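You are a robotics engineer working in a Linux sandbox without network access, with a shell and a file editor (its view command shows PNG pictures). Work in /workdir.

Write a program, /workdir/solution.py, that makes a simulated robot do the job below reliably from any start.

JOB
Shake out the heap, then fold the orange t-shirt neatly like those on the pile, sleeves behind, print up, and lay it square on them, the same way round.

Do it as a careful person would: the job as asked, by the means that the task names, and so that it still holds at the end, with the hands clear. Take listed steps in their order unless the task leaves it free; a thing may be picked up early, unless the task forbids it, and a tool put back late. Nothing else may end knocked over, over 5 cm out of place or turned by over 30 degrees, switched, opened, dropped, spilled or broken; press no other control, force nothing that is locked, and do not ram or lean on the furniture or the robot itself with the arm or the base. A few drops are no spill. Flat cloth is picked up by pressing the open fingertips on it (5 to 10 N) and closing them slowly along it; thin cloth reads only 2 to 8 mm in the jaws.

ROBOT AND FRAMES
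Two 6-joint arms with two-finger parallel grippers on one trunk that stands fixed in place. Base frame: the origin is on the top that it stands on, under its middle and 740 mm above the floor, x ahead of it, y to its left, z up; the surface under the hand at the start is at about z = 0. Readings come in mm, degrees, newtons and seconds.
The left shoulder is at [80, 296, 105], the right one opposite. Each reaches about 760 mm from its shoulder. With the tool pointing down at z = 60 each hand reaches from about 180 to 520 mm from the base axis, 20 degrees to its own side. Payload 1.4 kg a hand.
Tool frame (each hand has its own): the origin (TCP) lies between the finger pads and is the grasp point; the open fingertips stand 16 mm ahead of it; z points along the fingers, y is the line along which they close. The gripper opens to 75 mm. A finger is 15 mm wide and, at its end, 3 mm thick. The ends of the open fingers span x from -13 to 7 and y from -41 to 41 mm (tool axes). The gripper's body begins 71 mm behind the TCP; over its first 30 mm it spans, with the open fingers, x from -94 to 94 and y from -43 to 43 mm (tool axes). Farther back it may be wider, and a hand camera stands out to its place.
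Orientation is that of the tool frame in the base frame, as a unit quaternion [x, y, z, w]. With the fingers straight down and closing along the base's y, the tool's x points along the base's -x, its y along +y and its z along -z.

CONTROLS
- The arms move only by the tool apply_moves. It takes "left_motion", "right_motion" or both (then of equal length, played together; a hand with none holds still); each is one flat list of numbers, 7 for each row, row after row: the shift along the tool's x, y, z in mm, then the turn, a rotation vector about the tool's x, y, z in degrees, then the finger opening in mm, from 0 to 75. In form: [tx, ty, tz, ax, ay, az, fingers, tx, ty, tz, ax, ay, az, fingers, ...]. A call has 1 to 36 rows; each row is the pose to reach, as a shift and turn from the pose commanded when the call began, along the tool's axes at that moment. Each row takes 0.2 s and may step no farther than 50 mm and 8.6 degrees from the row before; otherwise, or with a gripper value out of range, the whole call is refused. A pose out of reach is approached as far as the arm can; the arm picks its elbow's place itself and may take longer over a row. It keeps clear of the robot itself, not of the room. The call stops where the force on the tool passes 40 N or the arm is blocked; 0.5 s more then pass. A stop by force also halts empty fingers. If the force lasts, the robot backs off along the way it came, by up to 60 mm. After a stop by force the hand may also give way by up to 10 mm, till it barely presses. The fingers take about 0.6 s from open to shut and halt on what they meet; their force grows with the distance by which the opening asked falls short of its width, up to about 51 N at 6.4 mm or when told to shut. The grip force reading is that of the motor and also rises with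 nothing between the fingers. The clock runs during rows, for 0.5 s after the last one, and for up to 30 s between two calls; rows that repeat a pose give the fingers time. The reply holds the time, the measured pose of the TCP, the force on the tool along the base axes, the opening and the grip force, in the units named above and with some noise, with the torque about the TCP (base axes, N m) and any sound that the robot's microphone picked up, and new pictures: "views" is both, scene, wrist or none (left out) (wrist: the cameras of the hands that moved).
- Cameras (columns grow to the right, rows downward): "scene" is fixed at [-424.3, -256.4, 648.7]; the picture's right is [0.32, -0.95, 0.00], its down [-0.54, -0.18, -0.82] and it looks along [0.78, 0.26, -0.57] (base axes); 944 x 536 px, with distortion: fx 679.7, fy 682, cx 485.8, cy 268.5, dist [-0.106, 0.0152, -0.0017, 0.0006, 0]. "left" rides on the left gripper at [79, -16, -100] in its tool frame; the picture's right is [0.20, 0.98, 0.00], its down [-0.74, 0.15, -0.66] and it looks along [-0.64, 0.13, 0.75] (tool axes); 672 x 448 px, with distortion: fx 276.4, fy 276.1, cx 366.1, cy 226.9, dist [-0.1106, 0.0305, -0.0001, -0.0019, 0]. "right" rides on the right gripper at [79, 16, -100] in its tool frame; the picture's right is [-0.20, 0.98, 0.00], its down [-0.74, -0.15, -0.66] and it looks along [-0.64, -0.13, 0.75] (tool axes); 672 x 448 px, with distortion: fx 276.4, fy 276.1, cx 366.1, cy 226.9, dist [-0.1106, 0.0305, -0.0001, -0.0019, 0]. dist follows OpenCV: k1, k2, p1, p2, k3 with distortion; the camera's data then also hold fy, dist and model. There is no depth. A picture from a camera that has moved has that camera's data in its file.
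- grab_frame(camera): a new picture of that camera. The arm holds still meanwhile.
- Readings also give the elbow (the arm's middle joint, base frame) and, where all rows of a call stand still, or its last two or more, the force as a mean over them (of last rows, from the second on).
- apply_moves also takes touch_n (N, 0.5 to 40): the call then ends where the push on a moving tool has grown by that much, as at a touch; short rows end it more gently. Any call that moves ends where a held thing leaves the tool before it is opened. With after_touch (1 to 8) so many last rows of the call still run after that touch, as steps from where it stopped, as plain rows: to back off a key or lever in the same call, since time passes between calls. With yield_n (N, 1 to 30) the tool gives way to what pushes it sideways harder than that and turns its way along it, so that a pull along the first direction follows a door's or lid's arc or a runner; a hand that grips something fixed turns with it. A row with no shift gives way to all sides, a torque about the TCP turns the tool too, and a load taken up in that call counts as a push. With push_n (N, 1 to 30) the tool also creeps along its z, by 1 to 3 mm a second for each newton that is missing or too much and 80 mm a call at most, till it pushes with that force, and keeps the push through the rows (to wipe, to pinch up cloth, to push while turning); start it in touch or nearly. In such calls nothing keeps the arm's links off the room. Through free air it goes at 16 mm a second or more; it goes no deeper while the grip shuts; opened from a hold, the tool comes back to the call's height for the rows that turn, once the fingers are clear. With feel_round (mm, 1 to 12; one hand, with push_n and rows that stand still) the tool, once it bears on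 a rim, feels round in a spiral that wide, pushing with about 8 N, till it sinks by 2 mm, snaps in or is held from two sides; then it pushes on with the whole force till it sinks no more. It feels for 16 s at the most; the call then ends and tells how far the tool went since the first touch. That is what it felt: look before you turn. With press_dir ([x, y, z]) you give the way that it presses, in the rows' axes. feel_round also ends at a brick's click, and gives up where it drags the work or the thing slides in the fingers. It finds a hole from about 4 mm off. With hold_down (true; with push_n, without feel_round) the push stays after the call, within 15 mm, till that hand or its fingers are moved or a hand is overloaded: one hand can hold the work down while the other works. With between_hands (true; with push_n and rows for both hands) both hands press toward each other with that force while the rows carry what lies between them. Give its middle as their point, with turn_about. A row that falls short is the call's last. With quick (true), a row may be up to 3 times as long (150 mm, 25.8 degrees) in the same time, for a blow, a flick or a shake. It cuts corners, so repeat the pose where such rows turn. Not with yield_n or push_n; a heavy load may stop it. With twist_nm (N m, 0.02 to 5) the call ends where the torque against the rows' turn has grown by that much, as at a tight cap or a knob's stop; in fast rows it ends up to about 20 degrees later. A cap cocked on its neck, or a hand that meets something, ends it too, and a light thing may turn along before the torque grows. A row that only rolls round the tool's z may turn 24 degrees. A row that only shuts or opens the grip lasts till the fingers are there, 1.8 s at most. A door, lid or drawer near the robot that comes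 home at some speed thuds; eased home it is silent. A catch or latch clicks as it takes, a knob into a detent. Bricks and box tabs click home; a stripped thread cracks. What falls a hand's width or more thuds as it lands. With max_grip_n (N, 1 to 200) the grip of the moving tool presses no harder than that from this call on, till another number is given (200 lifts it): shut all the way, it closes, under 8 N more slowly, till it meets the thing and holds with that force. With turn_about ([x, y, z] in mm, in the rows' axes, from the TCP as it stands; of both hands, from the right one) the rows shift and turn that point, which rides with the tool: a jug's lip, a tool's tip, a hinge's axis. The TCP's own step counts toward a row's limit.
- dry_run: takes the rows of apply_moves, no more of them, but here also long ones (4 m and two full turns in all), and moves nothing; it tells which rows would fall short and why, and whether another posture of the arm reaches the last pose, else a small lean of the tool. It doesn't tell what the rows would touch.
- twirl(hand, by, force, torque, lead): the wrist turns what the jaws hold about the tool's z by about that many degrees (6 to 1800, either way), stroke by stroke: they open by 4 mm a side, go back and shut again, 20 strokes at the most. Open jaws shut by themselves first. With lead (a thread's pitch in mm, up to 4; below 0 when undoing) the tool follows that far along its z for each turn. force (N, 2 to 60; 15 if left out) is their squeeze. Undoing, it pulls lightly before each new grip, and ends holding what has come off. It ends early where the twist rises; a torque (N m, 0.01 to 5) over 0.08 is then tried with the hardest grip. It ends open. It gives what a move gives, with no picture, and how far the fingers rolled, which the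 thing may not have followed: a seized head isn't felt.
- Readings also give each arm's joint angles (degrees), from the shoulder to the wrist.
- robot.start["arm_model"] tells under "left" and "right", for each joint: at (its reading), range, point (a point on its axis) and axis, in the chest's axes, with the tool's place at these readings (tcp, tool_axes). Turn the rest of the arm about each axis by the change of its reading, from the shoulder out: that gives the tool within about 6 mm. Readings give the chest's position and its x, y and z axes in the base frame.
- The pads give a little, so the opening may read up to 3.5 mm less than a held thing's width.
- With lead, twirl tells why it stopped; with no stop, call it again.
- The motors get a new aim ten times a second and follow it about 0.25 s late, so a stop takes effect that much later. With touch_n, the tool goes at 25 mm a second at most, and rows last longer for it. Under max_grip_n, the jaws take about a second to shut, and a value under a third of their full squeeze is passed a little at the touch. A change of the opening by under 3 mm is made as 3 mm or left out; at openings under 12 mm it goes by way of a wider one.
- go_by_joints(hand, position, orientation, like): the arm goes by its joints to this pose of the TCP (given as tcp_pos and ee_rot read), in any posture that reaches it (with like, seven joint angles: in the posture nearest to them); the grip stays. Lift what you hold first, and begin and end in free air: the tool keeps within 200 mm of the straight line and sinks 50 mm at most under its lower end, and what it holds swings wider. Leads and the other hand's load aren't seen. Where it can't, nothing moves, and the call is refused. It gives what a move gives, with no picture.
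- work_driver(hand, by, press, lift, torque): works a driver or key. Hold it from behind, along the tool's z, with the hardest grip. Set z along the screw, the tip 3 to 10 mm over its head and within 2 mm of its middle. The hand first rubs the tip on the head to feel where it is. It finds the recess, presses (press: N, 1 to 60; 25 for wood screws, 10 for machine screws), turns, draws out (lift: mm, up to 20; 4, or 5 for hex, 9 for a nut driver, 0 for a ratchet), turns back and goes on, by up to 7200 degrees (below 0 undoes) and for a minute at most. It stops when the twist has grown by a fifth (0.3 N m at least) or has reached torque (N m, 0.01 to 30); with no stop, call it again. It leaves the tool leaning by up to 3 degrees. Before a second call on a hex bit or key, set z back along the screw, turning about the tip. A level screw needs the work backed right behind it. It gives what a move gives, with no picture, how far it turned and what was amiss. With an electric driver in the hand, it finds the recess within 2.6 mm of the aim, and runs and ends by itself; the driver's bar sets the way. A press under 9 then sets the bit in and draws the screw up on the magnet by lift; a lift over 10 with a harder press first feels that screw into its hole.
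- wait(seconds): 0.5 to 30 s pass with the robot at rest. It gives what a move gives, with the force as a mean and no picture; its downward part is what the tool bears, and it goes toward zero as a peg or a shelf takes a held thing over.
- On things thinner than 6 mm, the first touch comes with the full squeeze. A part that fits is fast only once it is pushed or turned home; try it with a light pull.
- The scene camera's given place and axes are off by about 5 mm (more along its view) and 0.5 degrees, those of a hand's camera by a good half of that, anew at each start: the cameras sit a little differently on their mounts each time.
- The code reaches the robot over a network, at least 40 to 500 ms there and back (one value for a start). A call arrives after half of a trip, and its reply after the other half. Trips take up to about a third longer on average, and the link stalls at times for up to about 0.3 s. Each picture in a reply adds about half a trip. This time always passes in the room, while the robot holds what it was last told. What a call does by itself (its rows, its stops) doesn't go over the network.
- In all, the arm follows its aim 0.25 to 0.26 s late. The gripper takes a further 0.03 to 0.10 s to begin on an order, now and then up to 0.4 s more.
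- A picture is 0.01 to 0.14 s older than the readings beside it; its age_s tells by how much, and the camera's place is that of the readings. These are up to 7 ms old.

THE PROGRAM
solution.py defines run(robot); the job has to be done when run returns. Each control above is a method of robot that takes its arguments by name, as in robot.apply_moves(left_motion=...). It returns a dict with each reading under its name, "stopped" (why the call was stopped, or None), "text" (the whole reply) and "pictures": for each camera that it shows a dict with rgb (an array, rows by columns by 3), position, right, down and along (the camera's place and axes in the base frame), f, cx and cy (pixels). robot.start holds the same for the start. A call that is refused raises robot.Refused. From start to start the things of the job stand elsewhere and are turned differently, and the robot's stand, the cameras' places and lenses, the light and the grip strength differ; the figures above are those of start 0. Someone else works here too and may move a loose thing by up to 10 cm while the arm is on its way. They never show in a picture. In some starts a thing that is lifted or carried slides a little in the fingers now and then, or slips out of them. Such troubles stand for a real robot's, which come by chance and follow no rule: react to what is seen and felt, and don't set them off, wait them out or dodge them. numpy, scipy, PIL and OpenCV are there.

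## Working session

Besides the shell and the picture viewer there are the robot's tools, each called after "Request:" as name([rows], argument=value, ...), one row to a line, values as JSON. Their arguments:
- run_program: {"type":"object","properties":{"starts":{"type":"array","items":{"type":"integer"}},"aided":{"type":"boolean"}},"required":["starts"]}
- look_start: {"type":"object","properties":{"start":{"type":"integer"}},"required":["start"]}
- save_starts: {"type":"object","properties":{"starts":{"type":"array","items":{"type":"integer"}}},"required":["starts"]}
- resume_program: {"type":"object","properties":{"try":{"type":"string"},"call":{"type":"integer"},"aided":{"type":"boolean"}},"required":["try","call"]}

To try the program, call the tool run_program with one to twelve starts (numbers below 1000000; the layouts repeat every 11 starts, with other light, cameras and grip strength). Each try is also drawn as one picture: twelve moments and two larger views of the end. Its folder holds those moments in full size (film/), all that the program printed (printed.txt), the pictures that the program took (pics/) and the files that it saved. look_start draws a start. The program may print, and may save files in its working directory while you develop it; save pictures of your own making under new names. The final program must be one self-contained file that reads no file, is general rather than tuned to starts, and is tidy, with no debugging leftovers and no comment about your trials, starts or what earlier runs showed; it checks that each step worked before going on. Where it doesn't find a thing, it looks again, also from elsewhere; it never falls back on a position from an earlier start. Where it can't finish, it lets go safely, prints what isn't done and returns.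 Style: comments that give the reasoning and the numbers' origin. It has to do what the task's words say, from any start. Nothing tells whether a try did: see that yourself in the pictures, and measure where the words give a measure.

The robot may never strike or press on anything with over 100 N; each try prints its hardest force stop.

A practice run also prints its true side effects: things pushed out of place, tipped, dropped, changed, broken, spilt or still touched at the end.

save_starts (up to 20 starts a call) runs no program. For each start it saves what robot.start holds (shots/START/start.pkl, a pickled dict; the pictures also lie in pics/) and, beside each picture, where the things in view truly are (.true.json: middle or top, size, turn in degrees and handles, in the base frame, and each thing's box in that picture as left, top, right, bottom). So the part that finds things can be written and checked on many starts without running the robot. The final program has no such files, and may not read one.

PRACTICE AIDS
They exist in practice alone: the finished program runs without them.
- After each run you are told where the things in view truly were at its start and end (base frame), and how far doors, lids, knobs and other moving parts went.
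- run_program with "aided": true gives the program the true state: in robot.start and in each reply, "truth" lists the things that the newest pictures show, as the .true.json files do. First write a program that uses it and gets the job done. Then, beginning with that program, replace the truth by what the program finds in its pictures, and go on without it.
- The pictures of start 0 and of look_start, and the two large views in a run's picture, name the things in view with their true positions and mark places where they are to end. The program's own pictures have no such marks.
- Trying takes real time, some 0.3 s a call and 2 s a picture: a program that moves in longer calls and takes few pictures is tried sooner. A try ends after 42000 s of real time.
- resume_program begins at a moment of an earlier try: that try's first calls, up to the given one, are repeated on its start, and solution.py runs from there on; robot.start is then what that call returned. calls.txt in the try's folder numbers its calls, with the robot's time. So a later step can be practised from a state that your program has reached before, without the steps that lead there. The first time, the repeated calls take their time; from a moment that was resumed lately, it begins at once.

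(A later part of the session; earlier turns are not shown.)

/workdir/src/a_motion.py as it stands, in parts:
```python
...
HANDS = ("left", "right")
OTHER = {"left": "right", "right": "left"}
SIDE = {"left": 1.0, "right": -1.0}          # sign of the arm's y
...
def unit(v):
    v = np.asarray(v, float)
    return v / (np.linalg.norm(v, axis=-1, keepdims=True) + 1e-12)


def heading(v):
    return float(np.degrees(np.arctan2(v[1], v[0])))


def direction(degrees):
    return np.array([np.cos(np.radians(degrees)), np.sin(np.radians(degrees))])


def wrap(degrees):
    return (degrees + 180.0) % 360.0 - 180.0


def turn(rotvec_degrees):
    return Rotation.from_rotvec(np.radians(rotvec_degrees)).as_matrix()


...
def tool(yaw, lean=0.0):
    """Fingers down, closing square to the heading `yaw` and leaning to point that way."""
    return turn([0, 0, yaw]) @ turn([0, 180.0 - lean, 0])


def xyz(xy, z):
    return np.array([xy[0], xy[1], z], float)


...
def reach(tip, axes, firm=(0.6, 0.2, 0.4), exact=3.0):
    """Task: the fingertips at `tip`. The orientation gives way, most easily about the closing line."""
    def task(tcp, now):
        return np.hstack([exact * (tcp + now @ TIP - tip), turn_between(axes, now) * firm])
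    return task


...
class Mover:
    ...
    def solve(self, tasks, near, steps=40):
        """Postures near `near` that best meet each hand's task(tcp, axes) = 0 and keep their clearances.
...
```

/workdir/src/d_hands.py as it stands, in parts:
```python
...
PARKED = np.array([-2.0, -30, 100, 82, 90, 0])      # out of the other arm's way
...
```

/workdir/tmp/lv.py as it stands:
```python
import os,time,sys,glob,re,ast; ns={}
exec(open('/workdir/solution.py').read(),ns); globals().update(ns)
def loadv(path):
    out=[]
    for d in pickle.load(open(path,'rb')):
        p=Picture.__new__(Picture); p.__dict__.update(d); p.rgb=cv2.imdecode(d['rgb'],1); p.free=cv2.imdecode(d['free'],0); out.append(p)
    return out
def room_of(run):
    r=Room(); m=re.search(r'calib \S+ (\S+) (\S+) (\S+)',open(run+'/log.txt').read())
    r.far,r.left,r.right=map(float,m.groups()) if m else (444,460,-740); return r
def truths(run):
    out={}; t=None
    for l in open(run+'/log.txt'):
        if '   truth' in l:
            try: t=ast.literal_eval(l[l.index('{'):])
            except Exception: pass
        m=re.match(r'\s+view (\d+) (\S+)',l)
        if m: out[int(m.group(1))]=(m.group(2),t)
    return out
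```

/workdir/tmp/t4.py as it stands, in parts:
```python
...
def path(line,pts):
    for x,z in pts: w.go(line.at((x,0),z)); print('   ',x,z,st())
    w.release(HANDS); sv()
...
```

View /workdir/start0/pics/000_scene.png

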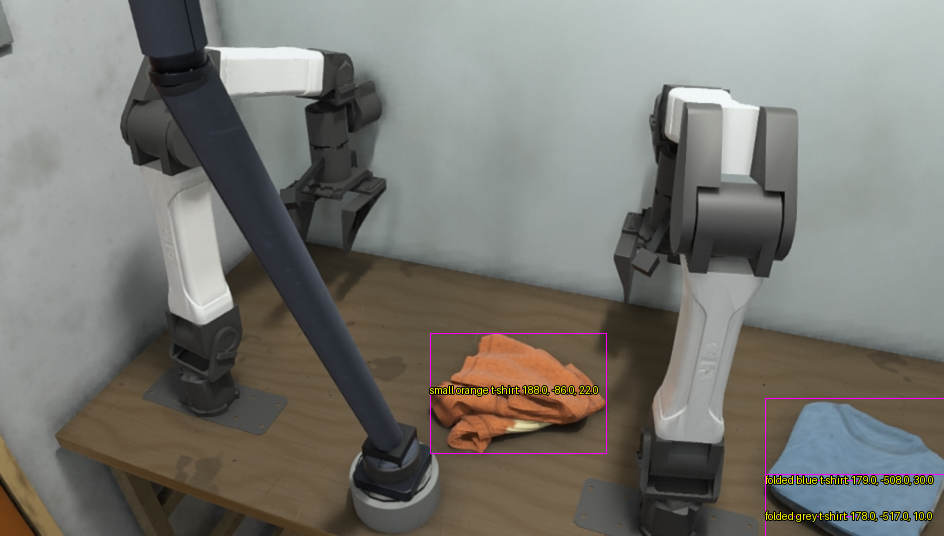

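```bash
cd /workdir; ls runs | awk -F_ '{print $1}' | sort | uniq -c; ls runs/020_start5 runs/017_start5 runs/016_start0 | head -120; cat shots/0/pics/000_scene.true.json | head -80
```

```text
      1 002
      1 003
      4 004
      8 005
     12 008
      4 009
     12 010
      4 011
     12 012
     12 013
      1 014
      1 015
     12 016
     12 017
     12 018
      1 019
      1 020
      1 021
runs/016_start0:
calib.pkl
calls.txt
film
film.png
h10_mid.jpg
h11_mid.jpg
h11_packet.jpg
h12_tow.jpg
h13_tow.jpg
log.txt
pics
printed.txt
solution.py
v01.pkl
v01_trail.jpg
v02.pkl
v02_trail.jpg
v03.pkl
v03_trail.jpg
v04.pkl
v04_spread.jpg
v05.pkl
v05_spread.jpg
v06.pkl
v06_spread.jpg
v07.pkl
v07_hem.jpg
v08.pkl
v08_side-118.jpg
v09.pkl
v09_side-83.jpg
v10.pkl
v10_fold1.jpg
v11.pkl
v11_strip.jpg
v12.pkl
v12_packet.jpg
v13.pkl
v13_packet.jpg
v14.pkl
v14_end.jpg

runs/017_start5:
calib.pkl
calls.txt
film
film.png
h04_fold2.jpg
h05_half.jpg
h05_packet.jpg
h06_towA.jpg
h06_towA_r.jpg
h06_towB.jpg
h06_towB_r.jpg
h07_end.jpg
h08_end.jpg
h09_end.jpg
log.txt
pics
printed.txt
solution.py
v01.pkl
v01_trail.jpg
v02.pkl
v02_spread.jpg
v03.pkl
v03_side-84.jpg
v04.pkl
v04_fold1.jpg
v05.pkl
v05_strip.jpg
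v06.pkl
v06_packet.jpg
v07.pkl
v07_end.jpg
v08.pkl
v08_end.jpg
v09.pkl
v09_end.jpg

runs/020_start5:
calls.txt
film
film.png
h02_mid_s.jpg
h03_down_l.jpg
h03_down_r.jpg
h03_mid_l.jpg
h03_mid_r.jpg
h03_mid_s.jpg
h04_lift_l.jpg
h04_lift_r.jpg
h04_lift_s.jpg
h04_over_l.jpg
h04_over_r.jpg
h04_over_s.jpg
h05_end_s.jpg
log.txt
pics
printed.txt
solution.py
v01.pkl
v01_side82.jpg
v02.pkl
v02_fold1.jpg
v03.pkl
v03_strip.jpg
v04.pkl
v04_packet.jpg
v05.pkl
v05_end.jpg
{"time_s": 0.0, "things": [{"name": "small orange t-shirt", "centre": [188.0, -86.0, 22.0], "corners": [[133.0, 11.0, 36.0], [89.0, -73.0, 2.0], [211.0, -202.0, 6.0], [287.0, -25.0, 21.0]], "top_z": 56.0, "own_corners": [[276.0, -80.0, 2.0], [216.0, -10.0, 10.0], [134.0, 6.0, 15.0], [207.0, -190.0, 1.0]], "lies_open": 0.23, "neck": [96.0, -26.0, 7.0], "box": [430, 333, 606, 453]}, {"name": "folded blue t-shirt", "centre": [179.0, -508.0, 30.0], "size": [180.0, 199.0, 20.0], "yaw": -112.0, "tilt": 0, "foot_top_z": [20.0, 41.0], "box": [765, 398, 949, 557]}, {"name": "folded grey t-shirt", "centre": [178.0, -517.0, 10.0], "size": [180.0, 199.0, 20.0], "yaw": -115.0, "tilt": 0, "foot_top_z": [-2.0, 22.0], "box": [765, 474, 948, 557]}]}
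```

```bash
cd /workdir; ls runs/019_start5/*.jpg runs/014*/*.jpg runs/015*/*.jpg; ls runs/016_start*/h*.jpg | head -60; cat tmp/mont.py
```

```text
runs/019_start5/h01_hang_l.jpg
runs/019_start5/h01_hang_r.jpg
runs/019_start5/h01_hang_s.jpg
runs/019_start5/h01_touch_l.jpg
runs/019_start5/h01_touch_r.jpg
runs/019_start5/h01_touch_s.jpg
runs/019_start5/v01_strip.jpg
runs/019_start5/v02_packet.jpg
runs/016_start0/h10_mid.jpg
runs/016_start0/h11_mid.jpg
runs/016_start0/h11_packet.jpg
runs/016_start0/h12_tow.jpg
runs/016_start0/h13_tow.jpg
runs/016_start13/h08_mid.jpg
runs/016_start13/h09_mid.jpg
runs/016_start13/h09_packet.jpg
runs/016_start13/h10_tow.jpg
runs/016_start3/h09_mid.jpg
runs/016_start3/h10_mid.jpg
runs/016_start3/h10_packet.jpg
runs/016_start3/h11_tow.jpg
runs/016_start8/h09_mid.jpg
runs/016_start8/h10_mid.jpg
runs/016_start8/h10_packet.jpg
runs/016_start8/h11_tow.jpg
runs/016_start9/h08_mid.jpg
runs/016_start9/h09_mid.jpg
runs/016_start9/h09_packet.jpg
runs/016_start9/h10_tow.jpg
import sys,glob,cv2,numpy as np,os
# mont.py out cols width files...
out=sys.argv[1]; cols=int(sys.argv[2]); W=int(sys.argv[3]); ims=[]
fs=sys.argv[4:]
H=None
for f in fs:
    im=cv2.imread(f)
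    if H is None: H=int(W*im.shape[0]/im.shape[1])
    s=min(W/im.shape[1],H/im.shape[0]); im=cv2.resize(im,None,fx=s,fy=s,interpolation=cv2.INTER_AREA if s<1 else cv2.INTER_CUBIC)
    c=np.zeros((H,W,3),np.uint8); c[:min(H,im.shape[0]),:min(W,im.shape[1])]=im[:H,:W]
    parts=f.split('/'); run=[p for p in parts if '_start' in p]
    cv2.putText(c,(run[0].replace('start','') if run else '')+' '+os.path.basename(f)[:-4],(3,14),0,.5,(0,255,255),1); ims.append(c)
while len(ims)%cols: ims.append(np.zeros_like(ims[0]))
cv2.imwrite(out,np.vstack([np.hstack(ims[i:i+cols]) for i in range(0,len(ims),cols)]))ls: cannot access 'runs/014*/*.jpg': No such file or directory
ls: cannot access 'runs/015*/*.jpg': No such file or directory
```

```bash
cd /workdir; python3 tmp/mont.py tmp/m.jpg 4 480 runs/020_start5/v01_side82.jpg runs/020_start5/v02_fold1.jpg runs/020_start5/h02_mid_s.jpg runs/020_start5/v03_strip.jpg runs/020_start5/h03_mid_s.jpg runs/020_start5/v04_packet.jpg runs/020_start5/h04_lift_s.jpg runs/020_start5/h04_over_s.jpg runs/020_start5/v05_end.jpg runs/019_start5/*.jpg
```

```text
(no output)
```

View /workdir/tmp/m.jpg

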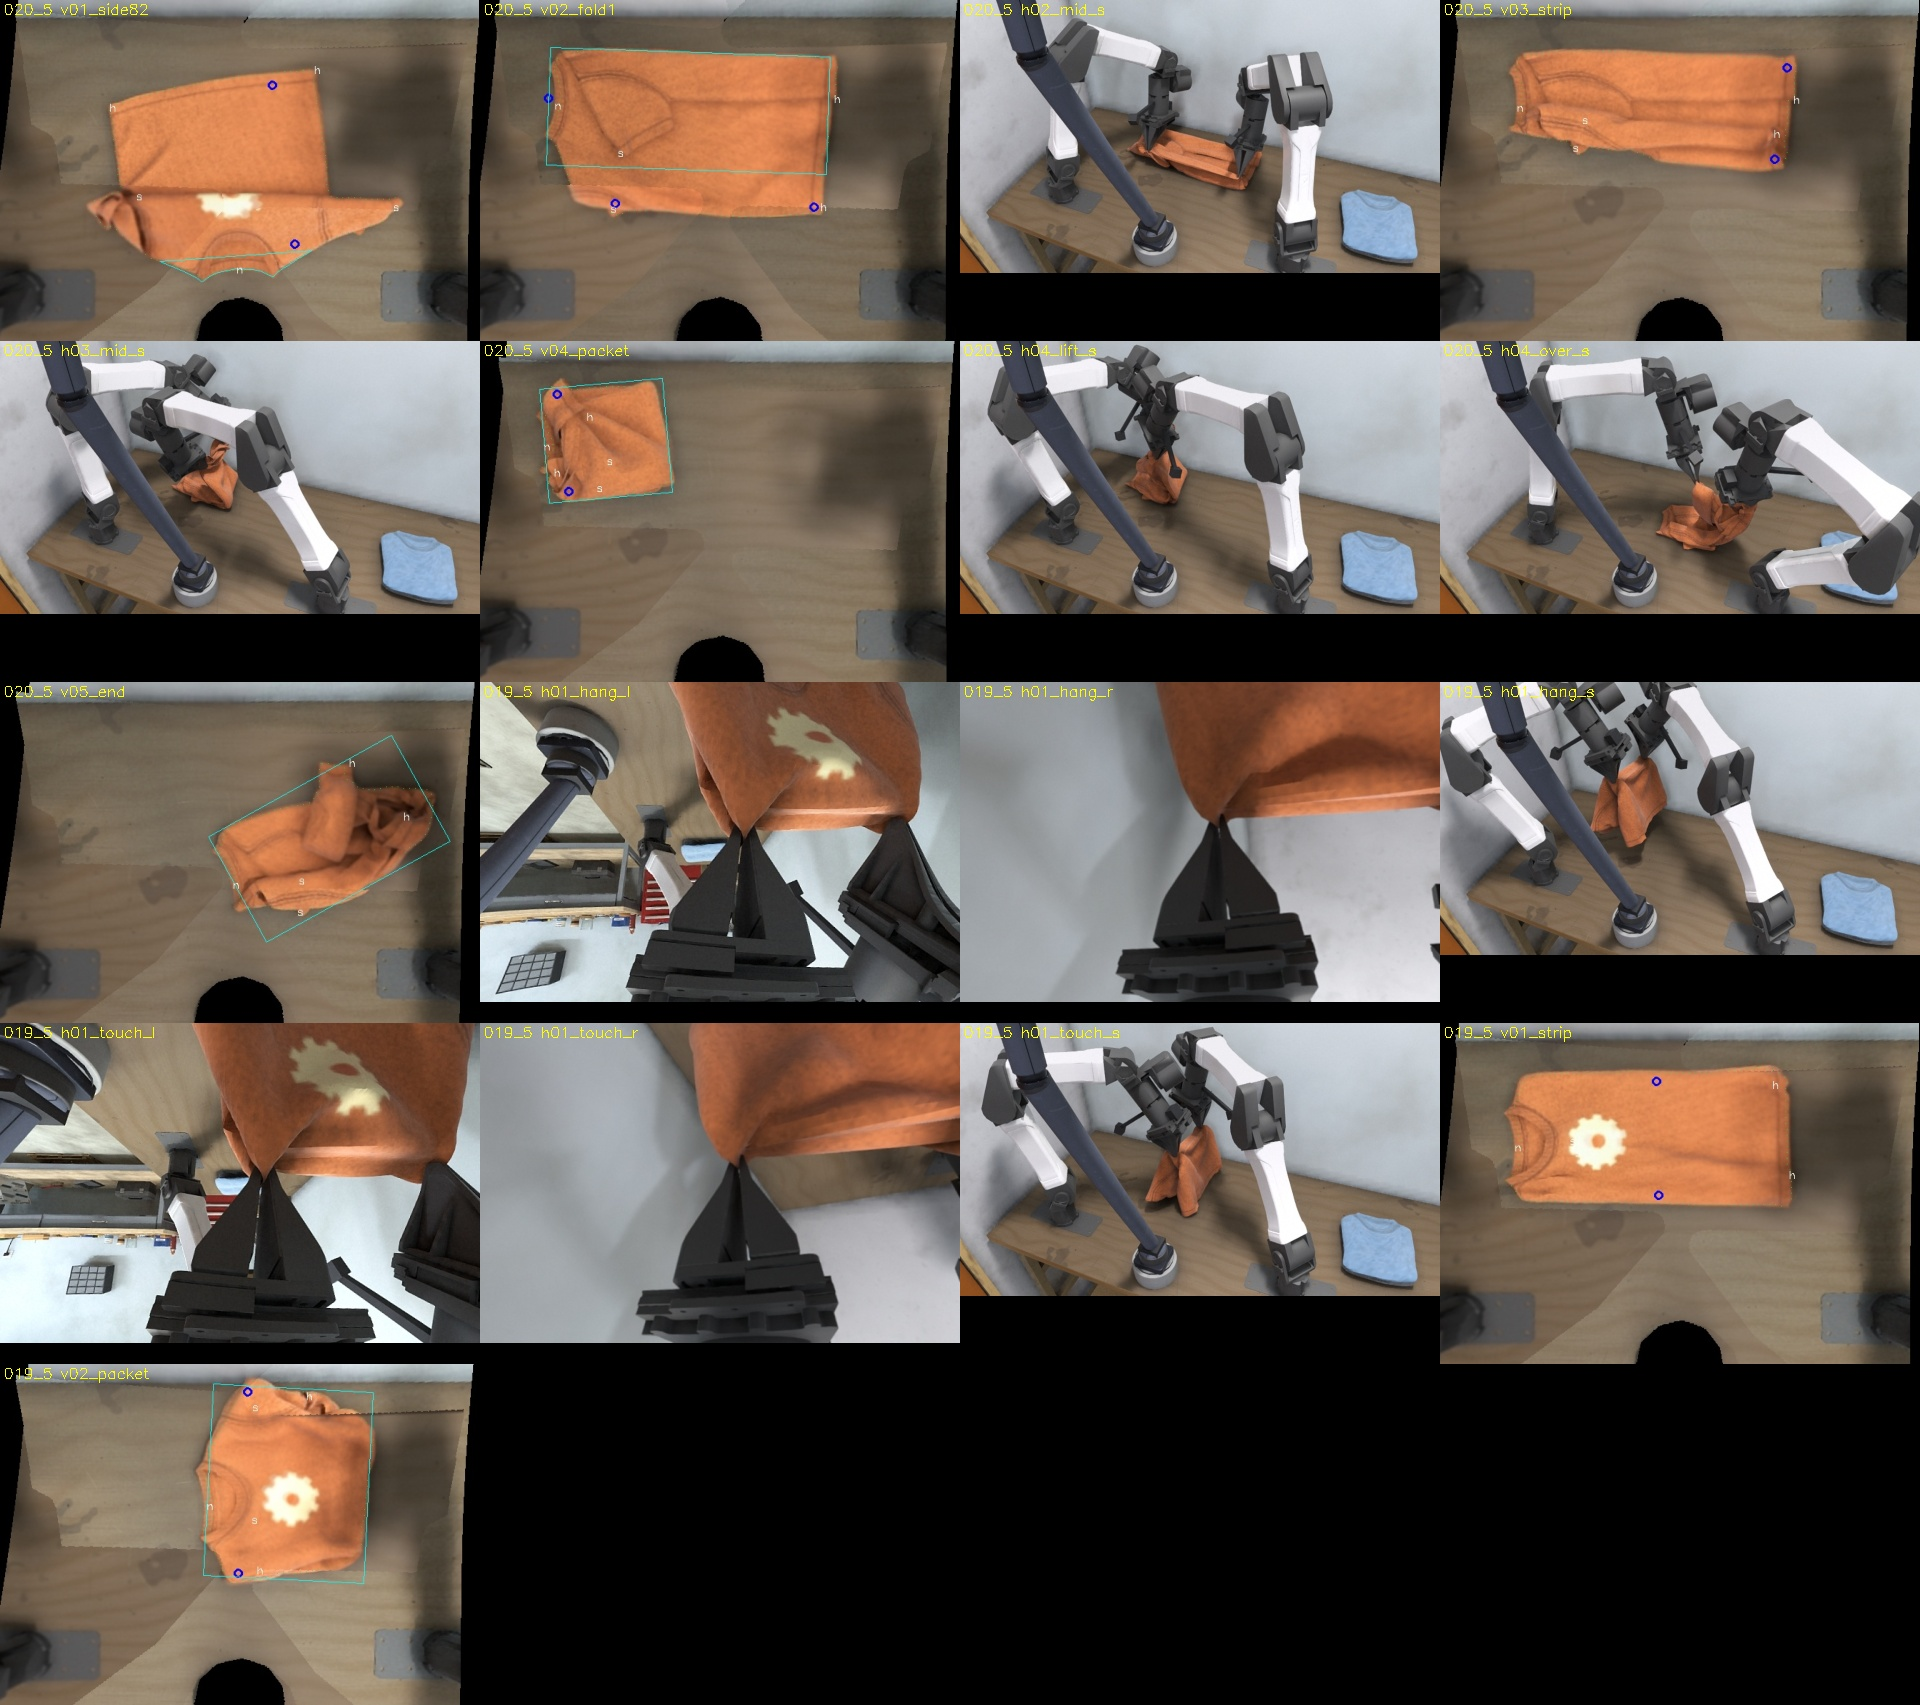

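```bash
cd /workdir; cut -c1-200 runs/020_start5/log.txt | head -90; cat tmp/t29.py; cat tmp/t38.py; cat tmp/fake.py | head -70
```

```text
#1 go_by 0 rows t=84.8 wall=674 
#2 go_by 0 rows t=85.8 wall=676 
#3 apply 1 rows t=87.0 wall=678  | l [260. 127. 315.] F[-1. -0. -2.] o73.5 g0 | r [ 260. -128.  316.] F[1. 1. 1.] o74.8 g0
#4 wait 0 rows t=88.3 wall=681 
#5   truth {'top_z': 44.0, 'own_corners': [[373.0, -106.0, 2.0], [321.0, 176.0, 2.0], [199.0, 139.0, 28.0], [184.0, -215.0, 11.0]], 'lies_open': 0.64, 'neck': [98.0, 1.0, 4.0]}
#6   truth {'top_z': 44.0, 'own_corners': [[373.0, -106.0, 2.0], [321.0, 176.0, 2.0], [199.0, 139.0, 28.0], [184.0, -215.0, 11.0]], 'lies_open': 0.64, 'neck': [98.0, 1.0, 4.0]}
  flat: yoke 2.1 print 2032 up True length 273
  view 1 side82 call 6 area 77652 unseen 0
cost 27.342554436283677
#7 apply 36 rows t=98.1 wall=702  | l [128. -70.  75.] F[ 1. -1. -0.] o34.0 g0 | r [351. -85. 108.] F[-1. -2. -1.] o33.8 g0
#8 apply 2 rows t=99.4 wall=705  | l [133. -69.  75.] F[-1.  3. -1.] o34.0 g0 | r [344. -46.  76.] F[-2. -1. -1.] o33.8 g0
#9 apply 4 rows t=101.0 wall=715  | l [132. -71.  20.] F[-0.  1.  8.] o34.0 g0 | r [346. -42.  22.] F[-1.  2.  8.] o33.8 g0
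#10 apply 8 rows t=103.5 wall=744  | l [133. -69.  20.] F[-0.  1.  3.] o3.0 g58 | r [347. -40.  23.] F[-2. -1.  3.] o3.2 g58
#11 apply 21 rows t=108.7 wall=794  | l [253. 116. 335.] F[-1. -0. -3.] o3.0 g58 | r [ 252. -107.  345.] F[ 0. -0. -3.] o3.0 g58
#12 apply 2 rows t=112.7 wall=842  | l [251. 187. 337.] F[ 0. -2. -2.] o3.0 g58 | r [ 248. -182.  349.] F[-1.  1.  1.] o3.0 g57
#13 apply 1 rows t=113.9 wall=860  | l [252. 184. 336.] F[ 0. -1. -1.] o3.0 g58 | r [ 248. -177.  348.] F[-1.  2. -1.] o3.0 g58
span 345.43228123447955
#14 apply 4 rows t=115.5 wall=881  | l [252. 184. 336.] F[-0. -0. -1.] o3.0 g58 | r [ 249. -177.  346.] F[ 0.  1. -1.] o3.0 g58
#15 apply 30 rows t=122.7 wall=966  | l [378. 204.  26.] F[-1.  0.  0.] o3.0 g58 | r [ 381. -132.   27.] F[-2.  0. -0.] o3.0 g58
#16 apply 5 rows t=124.5 wall=989  | l [378. 206.  94.] F[-2.  1. -2.] o29.5 g0 | r [ 379. -135.   90.] F[-2. -1. -2.] o30.5 g0
#17 apply 25 rows t=130.5 wall=999  | l [260. 127. 313.] F[ 1.  0. -2.] o74.5 g0 | r [ 261. -128.  316.] F[1. 1. 1.] o75.0 g0
#18 wait 0 rows t=131.7 wall=1002 
#19   truth {'top_z': 26.0, 'own_corners': [[333.0, -161.0, 9.0], [184.0, -142.0, 2.0], [182.0, 147.0, 1.0], [259.0, 137.0, 15.0]], 'lies_open': 0.67, 'neck': [324.0, 224.0, 2.0]}
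#20   truth {'top_z': 26.0, 'own_corners': [[333.0, -161.0, 9.0], [184.0, -142.0, 2.0], [182.0, 147.0, 1.0], [259.0, 137.0, 15.0]], 'lies_open': 0.67, 'neck': [324.0, 224.0, 2.0]}
strip half 70 length 386 misfit 1.9 way -3 head 88 [215. 228. 220. 223. 224. 218.] [405.2 233.3]
sleeve tip [ 95.2 228.1]
cost 5.269131560580714e-10
  view 2 fold1 call 20 area 81672 unseen 0
#21 apply 15 rows t=137.2 wall=1013  | l [188. 148.  80.] F[ 1. -2.  2.] o29.5 g0 | r [ 181. -128.   77.] F[ 0. -1. -1.] o30.0 g0
#22 apply 4 rows t=138.8 wall=1025  | l [189. 148.  20.] F[1. 0. 8.] o29.5 g0 | r [ 182. -126.   19.] F[ 0. -0.  8.] o30.0 g0
#23 apply 8 rows t=141.3 wall=1077  | l [188. 144.  20.] F[-0.  0.  7.] o3.0 g58 | r [ 182. -121.   19.] F[-0. -1.  6.] o2.5 g35
flaps {'left': np.float64(50.1448890559561), 'right': np.float64(45.99999345533391)}
#24 apply 10 rows t=144.1 wall=1115  | l [251. 142.  71.] F[ 0. -0. -0.] o3.0 g58 | r [ 240. -129.   62.] F[-2. -0. -0.] o2.5 g35
#25   truth {'top_z': 61.0, 'own_corners': [[333.0, -160.0, 9.0], [248.0, -130.0, 51.0], [239.0, 139.0, 52.0], [279.0, 134.0, 28.0]], 'lies_open': 0.49, 'neck': [319.0, 221.0, 2.0]}
#26 apply 4 rows t=146.2 wall=1141  | l [278. 141.  39.] F[-0.  0.  1.] o3.0 g58 | r [ 268. -128.   33.] F[3. 2. 0.] o2.5 g35
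#27 apply 5 rows t=148.1 wall=1168  | l [298. 143.  93.] F[ 1. -0. -1.] o28.0 g0 | r [ 285. -133.   91.] F[ 0. -0. -0.] o28.5 g0
#28 apply 13 rows t=151.5 wall=1180  | l [261. 127. 314.] F[-0. -1.  0.] o75.0 g0 | r [ 261. -128.  314.] F[-1.  2. -2.] o75.0 g0
#29 wait 0 rows t=152.8 wall=1182 
#30   truth {'top_z': 45.0, 'own_corners': [[332.0, -160.0, 9.0], [285.0, -133.0, 16.0], [266.0, 144.0, 11.0], [304.0, 131.0, 16.0]], 'lies_open': 0.45, 'neck': [321.0, 221.0, 2.0]}
#31   truth {'top_z': 45.0, 'own_corners': [[332.0, -160.0, 9.0], [285.0, -133.0, 16.0], [266.0, 144.0, 11.0], [304.0, 131.0, 16.0]], 'lies_open': 0.45, 'neck': [321.0, 221.0, 2.0]}
strip half 74 length 382 misfit 3.7 way 0 head 88 [123. 142. 136. 146. 151. 155.] [404.4 230.5]
cost 215.83933777413904
  view 3 strip call 31 area 53100 unseen 0
#32 apply 30 rows t=162.6 wall=1205  | l [ 374. -126.   66.] F[ 0.  0. -0.] o35.5 g0 | r [ 249. -129.   79.] F[-0.  1.  0.] o35.2 g0
#33 apply 4 rows t=164.3 wall=1219  | l [ 377. -132.   16.] F[-0. -0.  3.] o35.5 g0 | r [ 251. -128.   23.] F[-1. -1.  7.] o35.0 g0
#34 apply 8 rows t=166.7 wall=1251  | l [ 375. -132.   16.] F[-1. -0.  0.] o3.8 g16 | r [ 256. -124.   24.] F[-1.  0.  5.] o4.0 g18
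#35 apply 18 rows t=171.5 wall=1302  | l [380.  96. 152.] F[ 1. -1.  1.] o3.8 g15 | r [255.  92. 161.] F[-0. -3. -2.] o4.0 g18
#36   truth {'top_z': 159.0, 'own_corners': [[365.0, 56.0, 140.0], [290.0, 94.0, 140.0], [264.0, 142.0, 10.0], [302.0, 128.0, 17.0]], 'lies_open': 0.23, 'neck': [324.0, 217.0, 2.0]}
#37   truth {'top_z': 159.0, 'own_corners': [[365.0, 56.0, 140.0], [290.0, 94.0, 140.0], [264.0, 142.0, 10.0], [302.0, 128.0, 17.0]], 'lies_open': 0.23, 'neck': [324.0, 217.0, 2.0]}
#38   truth {'top_z': 159.0, 'own_corners': [[365.0, 56.0, 140.0], [290.0, 94.0, 140.0], [264.0, 142.0, 10.0], [302.0, 128.0, 17.0]], 'lies_open': 0.23, 'neck': [324.0, 217.0, 2.0]}
#39 apply 8 rows t=175.4 wall=1356  | l [383. 216.  33.] F[-1. -1.  1.] o3.8 g16 | r [263. 209.  46.] F[-1. -4.  1.] o4.0 g18
#40   truth {'top_z': 53.0, 'own_corners': [[377.0, 178.0, 34.0], [291.0, 220.0, 25.0], [267.0, 167.0, 1.0], [304.0, 153.0, 15.0]], 'lies_open': 0.22, 'neck': [324.0, 240.0, 2.0]}
#41   truth {'top_z': 53.0, 'own_corners': [[377.0, 178.0, 34.0], [291.0, 220.0, 25.0], [267.0, 167.0, 1.0], [304.0, 153.0, 15.0]], 'lies_open': 0.22, 'neck': [324.0, 240.0, 2.0]}
#42 apply 5 rows t=178.1 wall=1395  | l [385. 238.  86.] F[-1. -0. -1.] o28.5 g0 | r [263. 227.  98.] F[-0. -4.  0.] o27.8 g0
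#43 apply 34 rows t=186.4 wall=1417  | l [261. 127. 314.] F[-0.  0. -1.] o75.0 g0 | r [ 260. -128.  316.] F[-1.  1.  1.] o75.0 g0
#44 wait 0 rows t=187.7 wall=1420 
#45   truth {'top_z': 53.0, 'own_corners': [[365.0, 180.0, 43.0], [288.0, 225.0, 20.0], [267.0, 166.0, 3.0], [304.0, 152.0, 16.0]], 'lies_open': 0.22, 'neck': [324.0, 239.0, 2.0]}
#46   truth {'top_z': 53.0, 'own_corners': [[365.0, 180.0, 43.0], [288.0, 225.0, 20.0], [267.0, 166.0, 3.0], [304.0, 152.0, 16.0]], 'lies_open': 0.22, 'neck': [324.0, 239.0, 2.0]}
packet [332.8 156.9] 95.0 [169.9 157.2] 0.9315847852402955
cost 134.90208625512267 {'left': (array([396.8, 223.7]), 50.0), 'right': (array([262.8, 207.7]), 140.0)}
  view 4 packet call 46 area 24876 unseen 0
#47 apply 19 rows t=194.3 wall=1439  | l [384. 231.  68.] F[-1. -0. -0.] o46.5 g0 | r [251. 200.  75.] F[ 0. -1.  0.] o45.0 g0
#48 apply 4 rows t=195.9 wall=1468  | l [396. 226.  20.] F[-3. -0.  8.] o46.5 g0 | r [256. 212.  35.] F[ 1. -1.  4.] o45.0 g0
#49 apply 8 rows t=198.4 wall=1537  | l [389. 227.  21.] F[ 1. -1.  1.] o5.0 g11 | r [254. 205.  32.] F[ 0. -2.  2.] o2.0 g9
hang 143.73980004231032 span 134.77391518354577 6.835191104945636 {'left': -48.93441005228637, 'right': 46.78865256443467}
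#50 apply 8 rows t=201.0 wall=1593  | l [392. 145. 177.] F[-0. -0. -1.] o4.5 g9 | r [261. 111. 183.] F[ 1. -0. -1.] o2.0 g9
#51   truth {'top_z': 183.0, 'own_corners': [[392.0, 103.0, 159.0], [291.0, 150.0, 131.0], [269.0, 173.0, 1.0], [306.0, 157.0, 18.0]], 'lies_open': 0.21, 'neck': [332.0, 243.0, 2.0]}
#52   truth {'top_z': 183.0, 'own_corners': [[392.0, 103.0, 159.0], [291.0, 150.0, 131.0], [269.0, 173.0, 1.0], [306.0, 157.0, 18.0]], 'lies_open': 0.21, 'neck': [332.0, 243.0, 2.0]}
#53   truth {'top_z': 183.0, 'own_corners': [[392.0, 103.0, 159.0], [291.0, 150.0, 131.0], [269.0, 173.0, 1.0], [306.0, 157.0, 18.0]], 'lies_open': 0.21, 'neck': [332.0, 243.0, 2.0]}
#54 apply 25 rows t=208.5 wall=1742  | l [206. -69. 193.] F[-1.  0. -2.] o4.2 g7 | r [ 170. -213.  196.] F[ 0.  0. -0.] o2.0 g10
#55   truth {'top_z': 193.0, 'own_corners': [[216.0, -101.0, 154.0], [163.0, -185.0, 138.0], [153.0, -61.0, 2.0], [193.0, -70.0, 17.0]], 'lies_open': 0.24, 'neck': [201.0, 21.0, 2.0]}
#56   truth {'top_z': 193.0, 'own_corners': [[216.0, -101.0, 154.0], [163.0, -185.0, 138.0], [153.0, -61.0, 2.0], [193.0, -70.0, 17.0]], 'lies_open': 0.24, 'neck': [201.0, 21.0, 2.0]}
#57   truth {'top_z': 193.0, 'own_corners': [[216.0, -101.0, 154.0], [163.0, -185.0, 138.0], [153.0, -61.0, 2.0], [193.0, -70.0, 17.0]], 'lies_open': 0.24, 'neck': [201.0, 21.0, 2.0]}
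#58 apply 16 rows t=214.1 wall=1861  | l [ 343. -110.   29.] F[ 1. -1.  1.] o4.2 g7 | r [ 312. -254.   35.] F[1. 0. 0.] o2.0 g10
#59 apply 5 rows t=215.9 wall=1889  | l [ 344. -110.  105.] F[-1.  2. -3.] o29.8 g0 | r [ 314. -255.  103.] F[-0. -2. -0.] o30.5 g0
#60 apply 28 rows t=222.8 wall=1904  | l [260. 127. 316.] F[0. 0. 0.] o74.8 g0 | r [ 260. -128.  314.] F[-2.  1. -2.] o75.0 g0
#61 wait 0 rows t=224.0 wall=1907 
#62   truth {'top_z': 58.0, 'own_corners': [[358.0, -154.0, 2.0], [284.0, -229.0, 28.0], [153.0, -83.0, 4.0], [196.0, -85.0, 17.0]], 'lies_open': 0.33, 'neck': [190.0, 6.0, 2.0]}
#63   truth {'top_z': 58.0, 'own_corners': [[358.0, -154.0, 2.0], [284.0, -229.0, 28.0], [153.0, -83.0, 4.0], [196.0, -85.0, 17.0]], 'lies_open': 0.33, 'neck': [190.0, 6.0, 2.0]}
packet [ 254.3 -123.1] 29.000000000000004 [166.5 288.6] 0.7759383186854288
  view 5 end call 63 area 37284 unseen 0
#64   truth {'top_z': 58.0, 'own_corners': [[358.0, -154.0, 2.0], [284.0, -229.0, 28.0], [153.0, -83.0, 4.0], [196.0, -85.0, 17.0]], 'lies_open': 0.33, 'neck': [190.0, 6.0, 2.0]}
from lv import *
from fake import Fake
open('log.txt','w'); f=Fake(ns); spy=Spy(f); w=Spreader(spy); w.room.far=445; w.room.left=462; w.room.right=-740; f.room=w.room; t=time.time()
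ns['show']=lambda *a,**k: None
ns['hanging']=lambda *a,**k: None
ns['side_shot']=lambda *a,**k: None
def view(run,k,z=3): return Sight(loadv('/workdir/runs/%s/v%02d.pkl'%(run,k)),w.room,z)
def T(name,fn):
    print('--',name); w.travel(dict.fromkeys(HANDS,SURVEY),OPEN); t0=f.t
    try: fn()
    except Exception: traceback.print_exc()
    print('   time %.0f'%(f.t-t0), [w.arms[h].tip().round() for h in HANDS])
def synth(centre,up,size,z=12,grid=TABLE):
    s=Sight.__new__(Sight); s.grid=grid; rel=grid.xy-centre; s.mask=(np.abs(rel@up)<size[0]/2)&(np.abs(rel@left_of(up))<size[1]/2); s.area=s.mask.sum()*4
    s.depth=2*(ndimage.distance_transform_edt(s.mask)-ndimage.distance_transform_edt(~s.mask)); return s
if __name__=='__main__':
  for r,k in ((2,4),(13,5),(3,7),(7,7)):
    s=view('016_start%d'%r,k); fl=Flat(s); T('side %s'%fl.face_up,lambda: w.lay_crosswise(fl,-84 if fl.face_up else 128))
  s=view('012_start15',6,6); fl=Flat(s); print(fl.open,fl.face_up); T('fold1 again',lambda: w.lay_crosswise(fl,-84))
  for v in ('t',''): T('fold2',lambda: second_fold(w,s,spy,v))
  s=view('012_start15',7,8)
  for v in 'LH': T('half',lambda: half_fold(w,s,spy,v)); print([w.arms[h].orientation()[:,2].round(2) for h in HANDS])
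  s=synth(np.array([295,-190.]),direction(90),(200,175)); pk=Packet(s,direction(90))
  for x,y,a in [(179,-508,-22),(134,-521,14),(220,-482,2),(80,-512,14),(214,-496,21)]:
    T('tow %d %d %d'%(x,y,a),lambda: tow(w,s,pk,np.array([x,y*1.]),direction(a),[180],41,55,40,spy,.9))
    cen=np.array([x,y*1.]); g=Grid((x - 220, x + 220), (y - 220, y + 280), 2.0)
    for off,da in (((10,-25),-10),((15,25),10),((25,0),0)):
        s2=synth(cen+off,direction(a+da),(200,175),grid=g); T('nudge',lambda: nudge(w,s2,Packet(s2,direction(a)),cen,direction(a),spy))
from t29 import *
span=120
for hd in (105,115,125,135):
  u=direction(hd); n=direction(hd-90)
  for tx,ty in ((100,140),(100,180),(130,200),(160,240),(70,150),(200,280)):
    c=np.array([tx,ty])-370*u
    if c[0]+80*n[0]>435: continue
    q,cost=w.pinch_postures({'left':(c+span/2*n,hd),'right':(c-span/2*n,hd)})
    print(hd,(tx,ty),'hem',c.round(),'%4.0f %s'%(cost,[np.round(np.degrees(np.arcsin(w.arms[h].orientation(q[h])[2,:2]))).astype(int).tolist() for h in HANDS]))
# a kinematic stand-in for the robot, to catch programming errors and to look at planned paths
import pickle,numpy as np
from scipy.spatial.transform import Rotation as Rot
class Fake:
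    class Refused(Exception): pass
    def __init__(s,ns,st=0):
        s.ns=ns; s.start=pickle.load(open(f'/workdir/shots/{st}/start.pkl','rb')); s.r=dict(s.start); s.r.pop('truth',None)
        s.arms={h:ns['Arm'](h,s.start,ns['Room']()) for h in ns['HANDS']}; s.q={h:a.zero.copy() for h,a in s.arms.items()}
        s.cmd={h:a.commanded for h,a in s.arms.items()}; s.t=0; s.worst=(1e9,)
    def ik(s,h,p,R):
        a=s.arms[h]; q=s.q[h].copy(); probe=np.vstack([np.zeros(6),.02*np.eye(6)])
        for _ in range(30):
            t,A,_=a.read_pose(q+probe); m=np.hstack([t-p,3*s.ns['turn_between'](R,A)])
            if np.abs(m[0]).max()<.05: break
            J=(m[1:]-m[0])/.02; d=np.linalg.solve(J@J.T+.01*np.eye(6),-J@m[0]); q=np.clip(q+d*min(1,15/np.abs(d).max()),a.limits[:,0]-2,a.limits[:,1]+2)
        if np.abs(m[0]).max()>3: print('  IK miss',h,m[0].round(1),q.round())
        s.q[h]=q
    def reply(s):
        for h,a in s.arms.items():
            t,A,_=a.read_pose(s.q[h]); s.r[h+'_tcp_pos']=list(t[0]); s.r[h+'_ee_rot']=list(Rot.from_matrix(A[0]).as_quat()); s.r[h+'_joint angles']=list(np.insert(s.q[h],2,0))
        s.r['stopped']=None; s.r['text']=''; s.r['time']=s.t; return dict(s.r)
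    def go_by_joints(s,**k): return s.reply()
    def grab_frame(s,camera): return s.reply()
    def wait(s,seconds): return s.reply()
    def apply_moves(s,**k):
        T={h:np.reshape(k[h+'_motion'],(-1,7)) for h in s.arms if h+'_motion' in k}; n=len(next(iter(T.values()))); base=dict(s.cmd); lim=3 if k.get('quick') else 1
        for i in range(n):
            for h,t in T.items():
                p=base[h][0]+base[h][1]@t[i,:3]; R=base[h][1]@s.ns['turn'](t[i,3:6])
                if np.linalg.norm(p-s.cmd[h][0])>50*lim or np.linalg.norm(s.ns['turn_between'](s.cmd[h][1],R))>8.6*lim or not 0<=t[i,6]<=75: raise s.Refused('row %d %s'%(i,t[i]))
                s.cmd[h]=(p,R); s.ik(h,p,R); s.r[h+'_opening']=max(t[i,6],3)
            for h in T:
                a=s.arms[h]; a.room=s.room if hasattr(s,'room') else a.room; o=s.arms[s.ns['OTHER'][h]].balls(s.q[s.ns['OTHER'][h]])[None,:,:3]
                c=a.crowding(s.q[h][None],a.true_pose(s.q[h])[2],a.read_pose(s.q[h])[2],o)[0]
                if c.max()>6: print('  crowd',h,'row',i,'of',n,round(c.max()),'idx',c.argmax(),a.tip(s.q[h]).round())
        s.t+=.2*n+.5; return s.reply()
```

```bash
cd /workdir/tmp; cat lv.py; cat > t39.py <<'EOF'
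from t29 import *
import sys
def two_handed(w, path, verbose=False):
    parked = dict.fromkeys(HANDS, PARKED); options = []
    for h in HANDS:
        tip, axes, firm = path[0][h]; outward = heading(tip[:2] - w.arms[h].base); own = []
        lean = turn(20 * np.cross([0, 0, 1], unit(xyz((tip - path[0][OTHER[h]][0])[:2], 0))))
        for flip in (turn([0, 0, 0]), turn([0, 0, 180])):
            roll = wrap(heading((axes @ flip)[:, 1]) - 90 - outward)
            if abs(roll) < 140:
                seed = np.array([-SIDE[h] * outward, 5, 115, 50, 90, np.clip(SIDE[h] * roll, -110, 110)])
                own.append((flip, w.solve({h: reach(tip, lean @ axes @ flip)}, {**parked, h: seed})[0][h]))
        options.append(own)
    found = []
    for choice in itertools.product(*options):
        q, qs, costs = {h: c[1] for h, c in zip(HANDS, choice)}, [], []
        for step in path:
            q, cost = w.solve({h: reach(step[h][0], step[h][1] @ c[0], step[h][2]) for h, c in zip(HANDS, choice)}, q)
            qs.append(q); costs.append(cost)
        found.append((max(costs), costs, qs, [int(c[0][0, 0] < 0) for c in choice]))
    return min(found, key=lambda f: f[0])
def fold_path(top, hd, span, delta):
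    u = direction(hd); n = direction(hd - 90); path = []
    for s, z, pitch, f in ((30, 0, 10, 1.5), (100, 70, 0, .3), (205, 90, 0, .2), (310, 80, -10, .3), (380, 20, -15, .5)):
        path.append({h: (xyz(top - s * u + SIDE[h] * span / 2 * n, z), turn(pitch * np.cross([0, 0, 1], xyz(u, 0))) @ tool(hd - 90 - SIDE[h] * delta), (f, .2, .4)) for h in HANDS})
    return path
if __name__ == '__main__':
  for hd in map(int, sys.argv[1:]):
    u = direction(hd); n = direction(hd - 90)
    for ex in (250, 290, 330):
      for ey in (-200, -130, -60):
        end = np.array([ex, ey]); top = end + 380 * u
        if top[0] < 50: continue
        out = []
        for delta in (0, 30):
            r = two_handed(w, fold_path(top, hd, 140, delta)); out.append('%s %s' % (np.round(r[1]).astype(int), r[3]))
        print(hd, 'top', top.round(), 'end', end, *out, flush=True)
EOF
(python3 t39.py 90 105 120 > o1.txt & python3 t39.py 135 150 75 > o2.txt; wait); cat o1.txt o2.txt
```

```text
import os,time,sys,glob,re,ast; ns={}
exec(open('/workdir/solution.py').read(),ns); globals().update(ns)
def loadv(path):
    out=[]
    for d in pickle.load(open(path,'rb')):
        p=Picture.__new__(Picture); p.__dict__.update(d); p.rgb=cv2.imdecode(d['rgb'],1); p.free=cv2.imdecode(d['free'],0); out.append(p)
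    return out
def room_of(run):
    r=Room(); m=re.search(r'calib \S+ (\S+) (\S+) (\S+)',open(run+'/log.txt').read())
    r.far,r.left,r.right=map(float,m.groups()) if m else (444,460,-740); return r
def truths(run):
    out={}; t=None
    for l in open(run+'/log.txt'):
        if '   truth' in l:
            try: t=ast.literal_eval(l[l.index('{'):])
            except Exception: pass
        m=re.match(r'\s+view (\d+) (\S+)',l)
        if m: out[int(m.group(1))]=(m.group(2),t)
    return out
90 top [250. 180.] end [ 250 -200] [863 260 267 220 696] [0, 0] [ 95  47  38  58 457] [0, 0]
90 top [250. 250.] end [ 250 -130] [884 173 112 264 188] [0, 0] [410  63  41  47 115] [0, 0]
90 top [250. 320.] end [250 -60] [2710  176   26   44   57] [0, 1] [2874   63   41   49   69] [0, 0]
90 top [290. 180.] end [ 290 -200] [443  66  49  89 418] [0, 1] [ 99  68  55  64 396] [0, 0]
90 top [290. 250.] end [ 290 -130] [691 196  90 139 228] [0, 0] [ 82 108  55  61  91] [0, 0]
90 top [290. 320.] end [290 -60] [1747  150  137  136  218] [0, 0] [538 230 288 266  69] [0, 0]
90 top [330. 180.] end [ 330 -200] [2602  431  492  400  990] [0, 1] [200 143 127 123 481] [0, 0]
90 top [330. 250.] end [ 330 -130] [1383  243  179  267  339] [0, 1] [777 187 190 128 190] [0, 0]
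90 top [330. 320.] end [330 -60] [1640  857  326  275  343] [0, 0] [689 186 143 128 122] [0, 0]
105 top [152. 167.] end [ 250 -200] [583  27  44  57 775] [0, 1] [330  22  23  67 375] [0, 0]
105 top [152. 237.] end [ 250 -130] [6205  249   16   33  168] [0, 1] [6526  384   33   41  262] [0, 0]
105 top [152. 307.] end [250 -60] [17972   242    20    68   147] [0, 1] [20950   378   333    99   157] [0, 1]
105 top [192. 167.] end [ 290 -200] [144 310  53  81 639] [1, 0] [139  50  78 171 391] [0, 0]
105 top [192. 237.] end [ 290 -130] [1576  114   17   44  213] [0, 1] [2071   24   71  265  234] [0, 0]
105 top [192. 307.] end [290 -60] [4485   92   16   38   57] [0, 1] [5298   54   59  210   67] [0, 0]
105 top [232. 167.] end [ 330 -200] [ 80  46  44 169 802] [1, 1] [ 80  96  52  77 205] [0, 0]
105 top [232. 237.] end [ 330 -130] [1004   68   42  230  392] [0, 1] [293 111 106 226 133] [0, 0]
105 top [232. 307.] end [330 -60] [1721  158   69  172  404] [0, 0] [1655   50   48   78  116] [0, 0]
120 top [ 60. 129.] end [ 250 -200] [4506  563   85  133 2972] [0, 1] [2842 1193   96  251 1119] [1, 0]
120 top [ 60. 199.] end [ 250 -130] [982  66  94 111 412] [0, 1] [1171   35   17   20   92] [0, 0]
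120 top [ 60. 269.] end [250 -60] [5710   44  119  184  265] [0, 0] [5804  100   75  380 1044] [0, 0]
120 top [100. 129.] end [ 290 -200] [454 138  54  93 388] [1, 0] [1288  103   27   46  141] [0, 0]
120 top [100. 199.] end [ 290 -130] [1261  166   73  222  578] [0, 0] [430  34  79  55  97] [0, 0]
120 top [100. 269.] end [290 -60] [20001    63    26   371   565] [0, 0] [19258    40    67   325   322] [0, 0]
120 top [140. 129.] end [ 330 -200] [487  37  37 203 422] [1, 0] [ 85  16  22 117 155] [0, 0]
120 top [140. 199.] end [ 330 -130] [1670  234   37  143  503] [1, 1] [192  23  25 182 132] [0, 0]
120 top [140. 269.] end [330 -60] [9856   72   71  114  481] [0, 1] [10337    18    72   273   163] [0, 0]
135 top [61. 69.] end [ 330 -200] [7223   90  144  348 1119] [0, 1] [7649  337   53   69  197] [1, 0]
135 top [ 61. 139.] end [ 330 -130] [4366  266  152  249  742] [0, 1] [4041  223  158  271  375] [1, 0]
135 top [ 61. 209.] end [330 -60] [2784  107   45  324 1341] [0, 0] [1324   47   44  454 1255] [0, 0]
75 top [348. 167.] end [ 250 -200] [2487  347   50  147  515] [0, 1] [509 265  95 113 201] [0, 0]
75 top [348. 237.] end [ 250 -130] [3708  514  112   80   75] [0, 1] [2328  133   36   30  119] [0, 1]
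75 top [348. 307.] end [250 -60] [5902  930  368   62   64] [0, 1] [1856  150  104  128   67] [0, 0]
75 top [388. 167.] end [ 290 -200] [5945  647  457  139  991] [0, 1] [5970  756  483 2434 1326] [0, 1]
75 top [388. 237.] end [ 290 -130] [7555  606  276   61  111] [0, 1] [7369 1448  606   57   63] [0, 1]
75 top [388. 307.] end [290 -60] [10566  2198   530    57    48] [0, 1] [9299 1344  590  210   29] [0, 1]
75 top [428. 167.] end [ 330 -200] [25630  6399   597   528   575] [0, 1] [31687  7682  1920  1136  1236] [0, 0]
75 top [428. 237.] end [ 330 -130] [30068  6645   863   339   326] [0, 1] [28730  7698   656   804  1058] [0, 1]
75 top [428. 307.] end [330 -60] [35637  6881  1103   358   245] [0, 0] [36486  7622  1704   673   969] [0, 1]
```

```bash
cd /workdir/tmp; cat > t40.py <<'EOF'
from t39 import *
def fold_path(top, hd, span, df, dn):
    u = direction(hd); n = direction(hd - 90); path = []; d = {'left': df, 'right': -dn}
    for s, z, pitch, f in ((32, 0, 0, 1.5), (100, 70, 0, .3), (205, 90, 0, .2), (310, 80, -10, .3), (380, 20, -10, .5)):
        path.append({h: (xyz(top - s * u + SIDE[h] * span / 2 * n, z), turn(pitch * np.cross([0, 0, 1], xyz(u, 0))) @ tool(hd - 90 - d[h]), (f, .2, .4)) for h in HANDS})
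    return path
for x in map(int, sys.argv[1:]):
  for y in (190, 220, 250):
    for df, dn in ((20,20),(20,45),(45,20),(45,45),(0,45),(45,0)):
        r = two_handed(w, fold_path(np.array([x, y]), 90, 140, df, dn)); print(x, y, df, dn, np.round(r[1]).astype(int), r[3], flush=True)
EOF
(python3 t40.py 300 > o1.txt & python3 t40.py 318 > o2.txt; wait); paste o1.txt o2.txt
```

```text
300 190 20 20 [128 144  81  94 323] [0, 0]	318 190 20 20 [112 131 105 154 260] [0, 0]
300 190 20 45 [100  80  80  84 150] [0, 0]	318 190 20 45 [108 103 108  98 592] [0, 0]
300 190 45 20 [ 62  78  68  60 179] [0, 0]	318 190 45 20 [ 98  98 117 128 240] [0, 1]
300 190 45 45 [150  59  84 154 417] [0, 0]	318 190 45 45 [119 106  99 106 173] [0, 0]
300 190 0 45 [185 154 119 164 200] [0, 0]	318 190 0 45 [177 153 142 149 198] [0, 0]
300 190 45 0 [64 73 61 57 82] [0, 0]	318 190 45 0 [135 130  92 104 118] [0, 0]
300 220 20 20 [112  90  75  83 173] [0, 0]	318 220 20 20 [128 182 103 169 179] [0, 0]
300 220 20 45 [ 91  81  79  83 145] [0, 0]	318 220 20 45 [110 105 104 112 159] [0, 0]
300 220 45 20 [ 68 109  60  61  86] [0, 0]	318 220 45 20 [119 127 129 100 112] [0, 0]
300 220 45 45 [100  66  79  56 288] [0, 0]	318 220 45 45 [119 122 102  98 112] [0, 0]
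300 220 0 45 [176 199 121 135 190] [0, 0]	318 220 0 45 [175 158 180 148 348] [0, 0]
300 220 45 0 [ 95  79  63 117  68] [0, 0]	318 220 45 0 [174 126  88  85  93] [0, 1]
300 250 20 20 [172 175  75  92 119] [0, 0]	318 250 20 20 [126 134 175 144 145] [0, 0]
300 250 20 45 [263  96  90  80 128] [0, 0]	318 250 20 45 [122 111 100 124 161] [0, 0]
300 250 45 20 [80 94 83 66 77] [0, 0]	318 250 45 20 [276 102 126 105 157] [0, 1]
300 250 45 45 [176  81  63  70 113] [0, 0]	318 250 45 45 [120 118  98 113 102] [0, 0]
300 250 0 45 [178 143 106 139 297] [0, 0]	318 250 0 45 [176 179 151 158 167] [0, 0]
300 250 45 0 [174 108  99  61  63] [0, 0]	318 250 45 0 [266 113 150 230 107] [0, 0]
```

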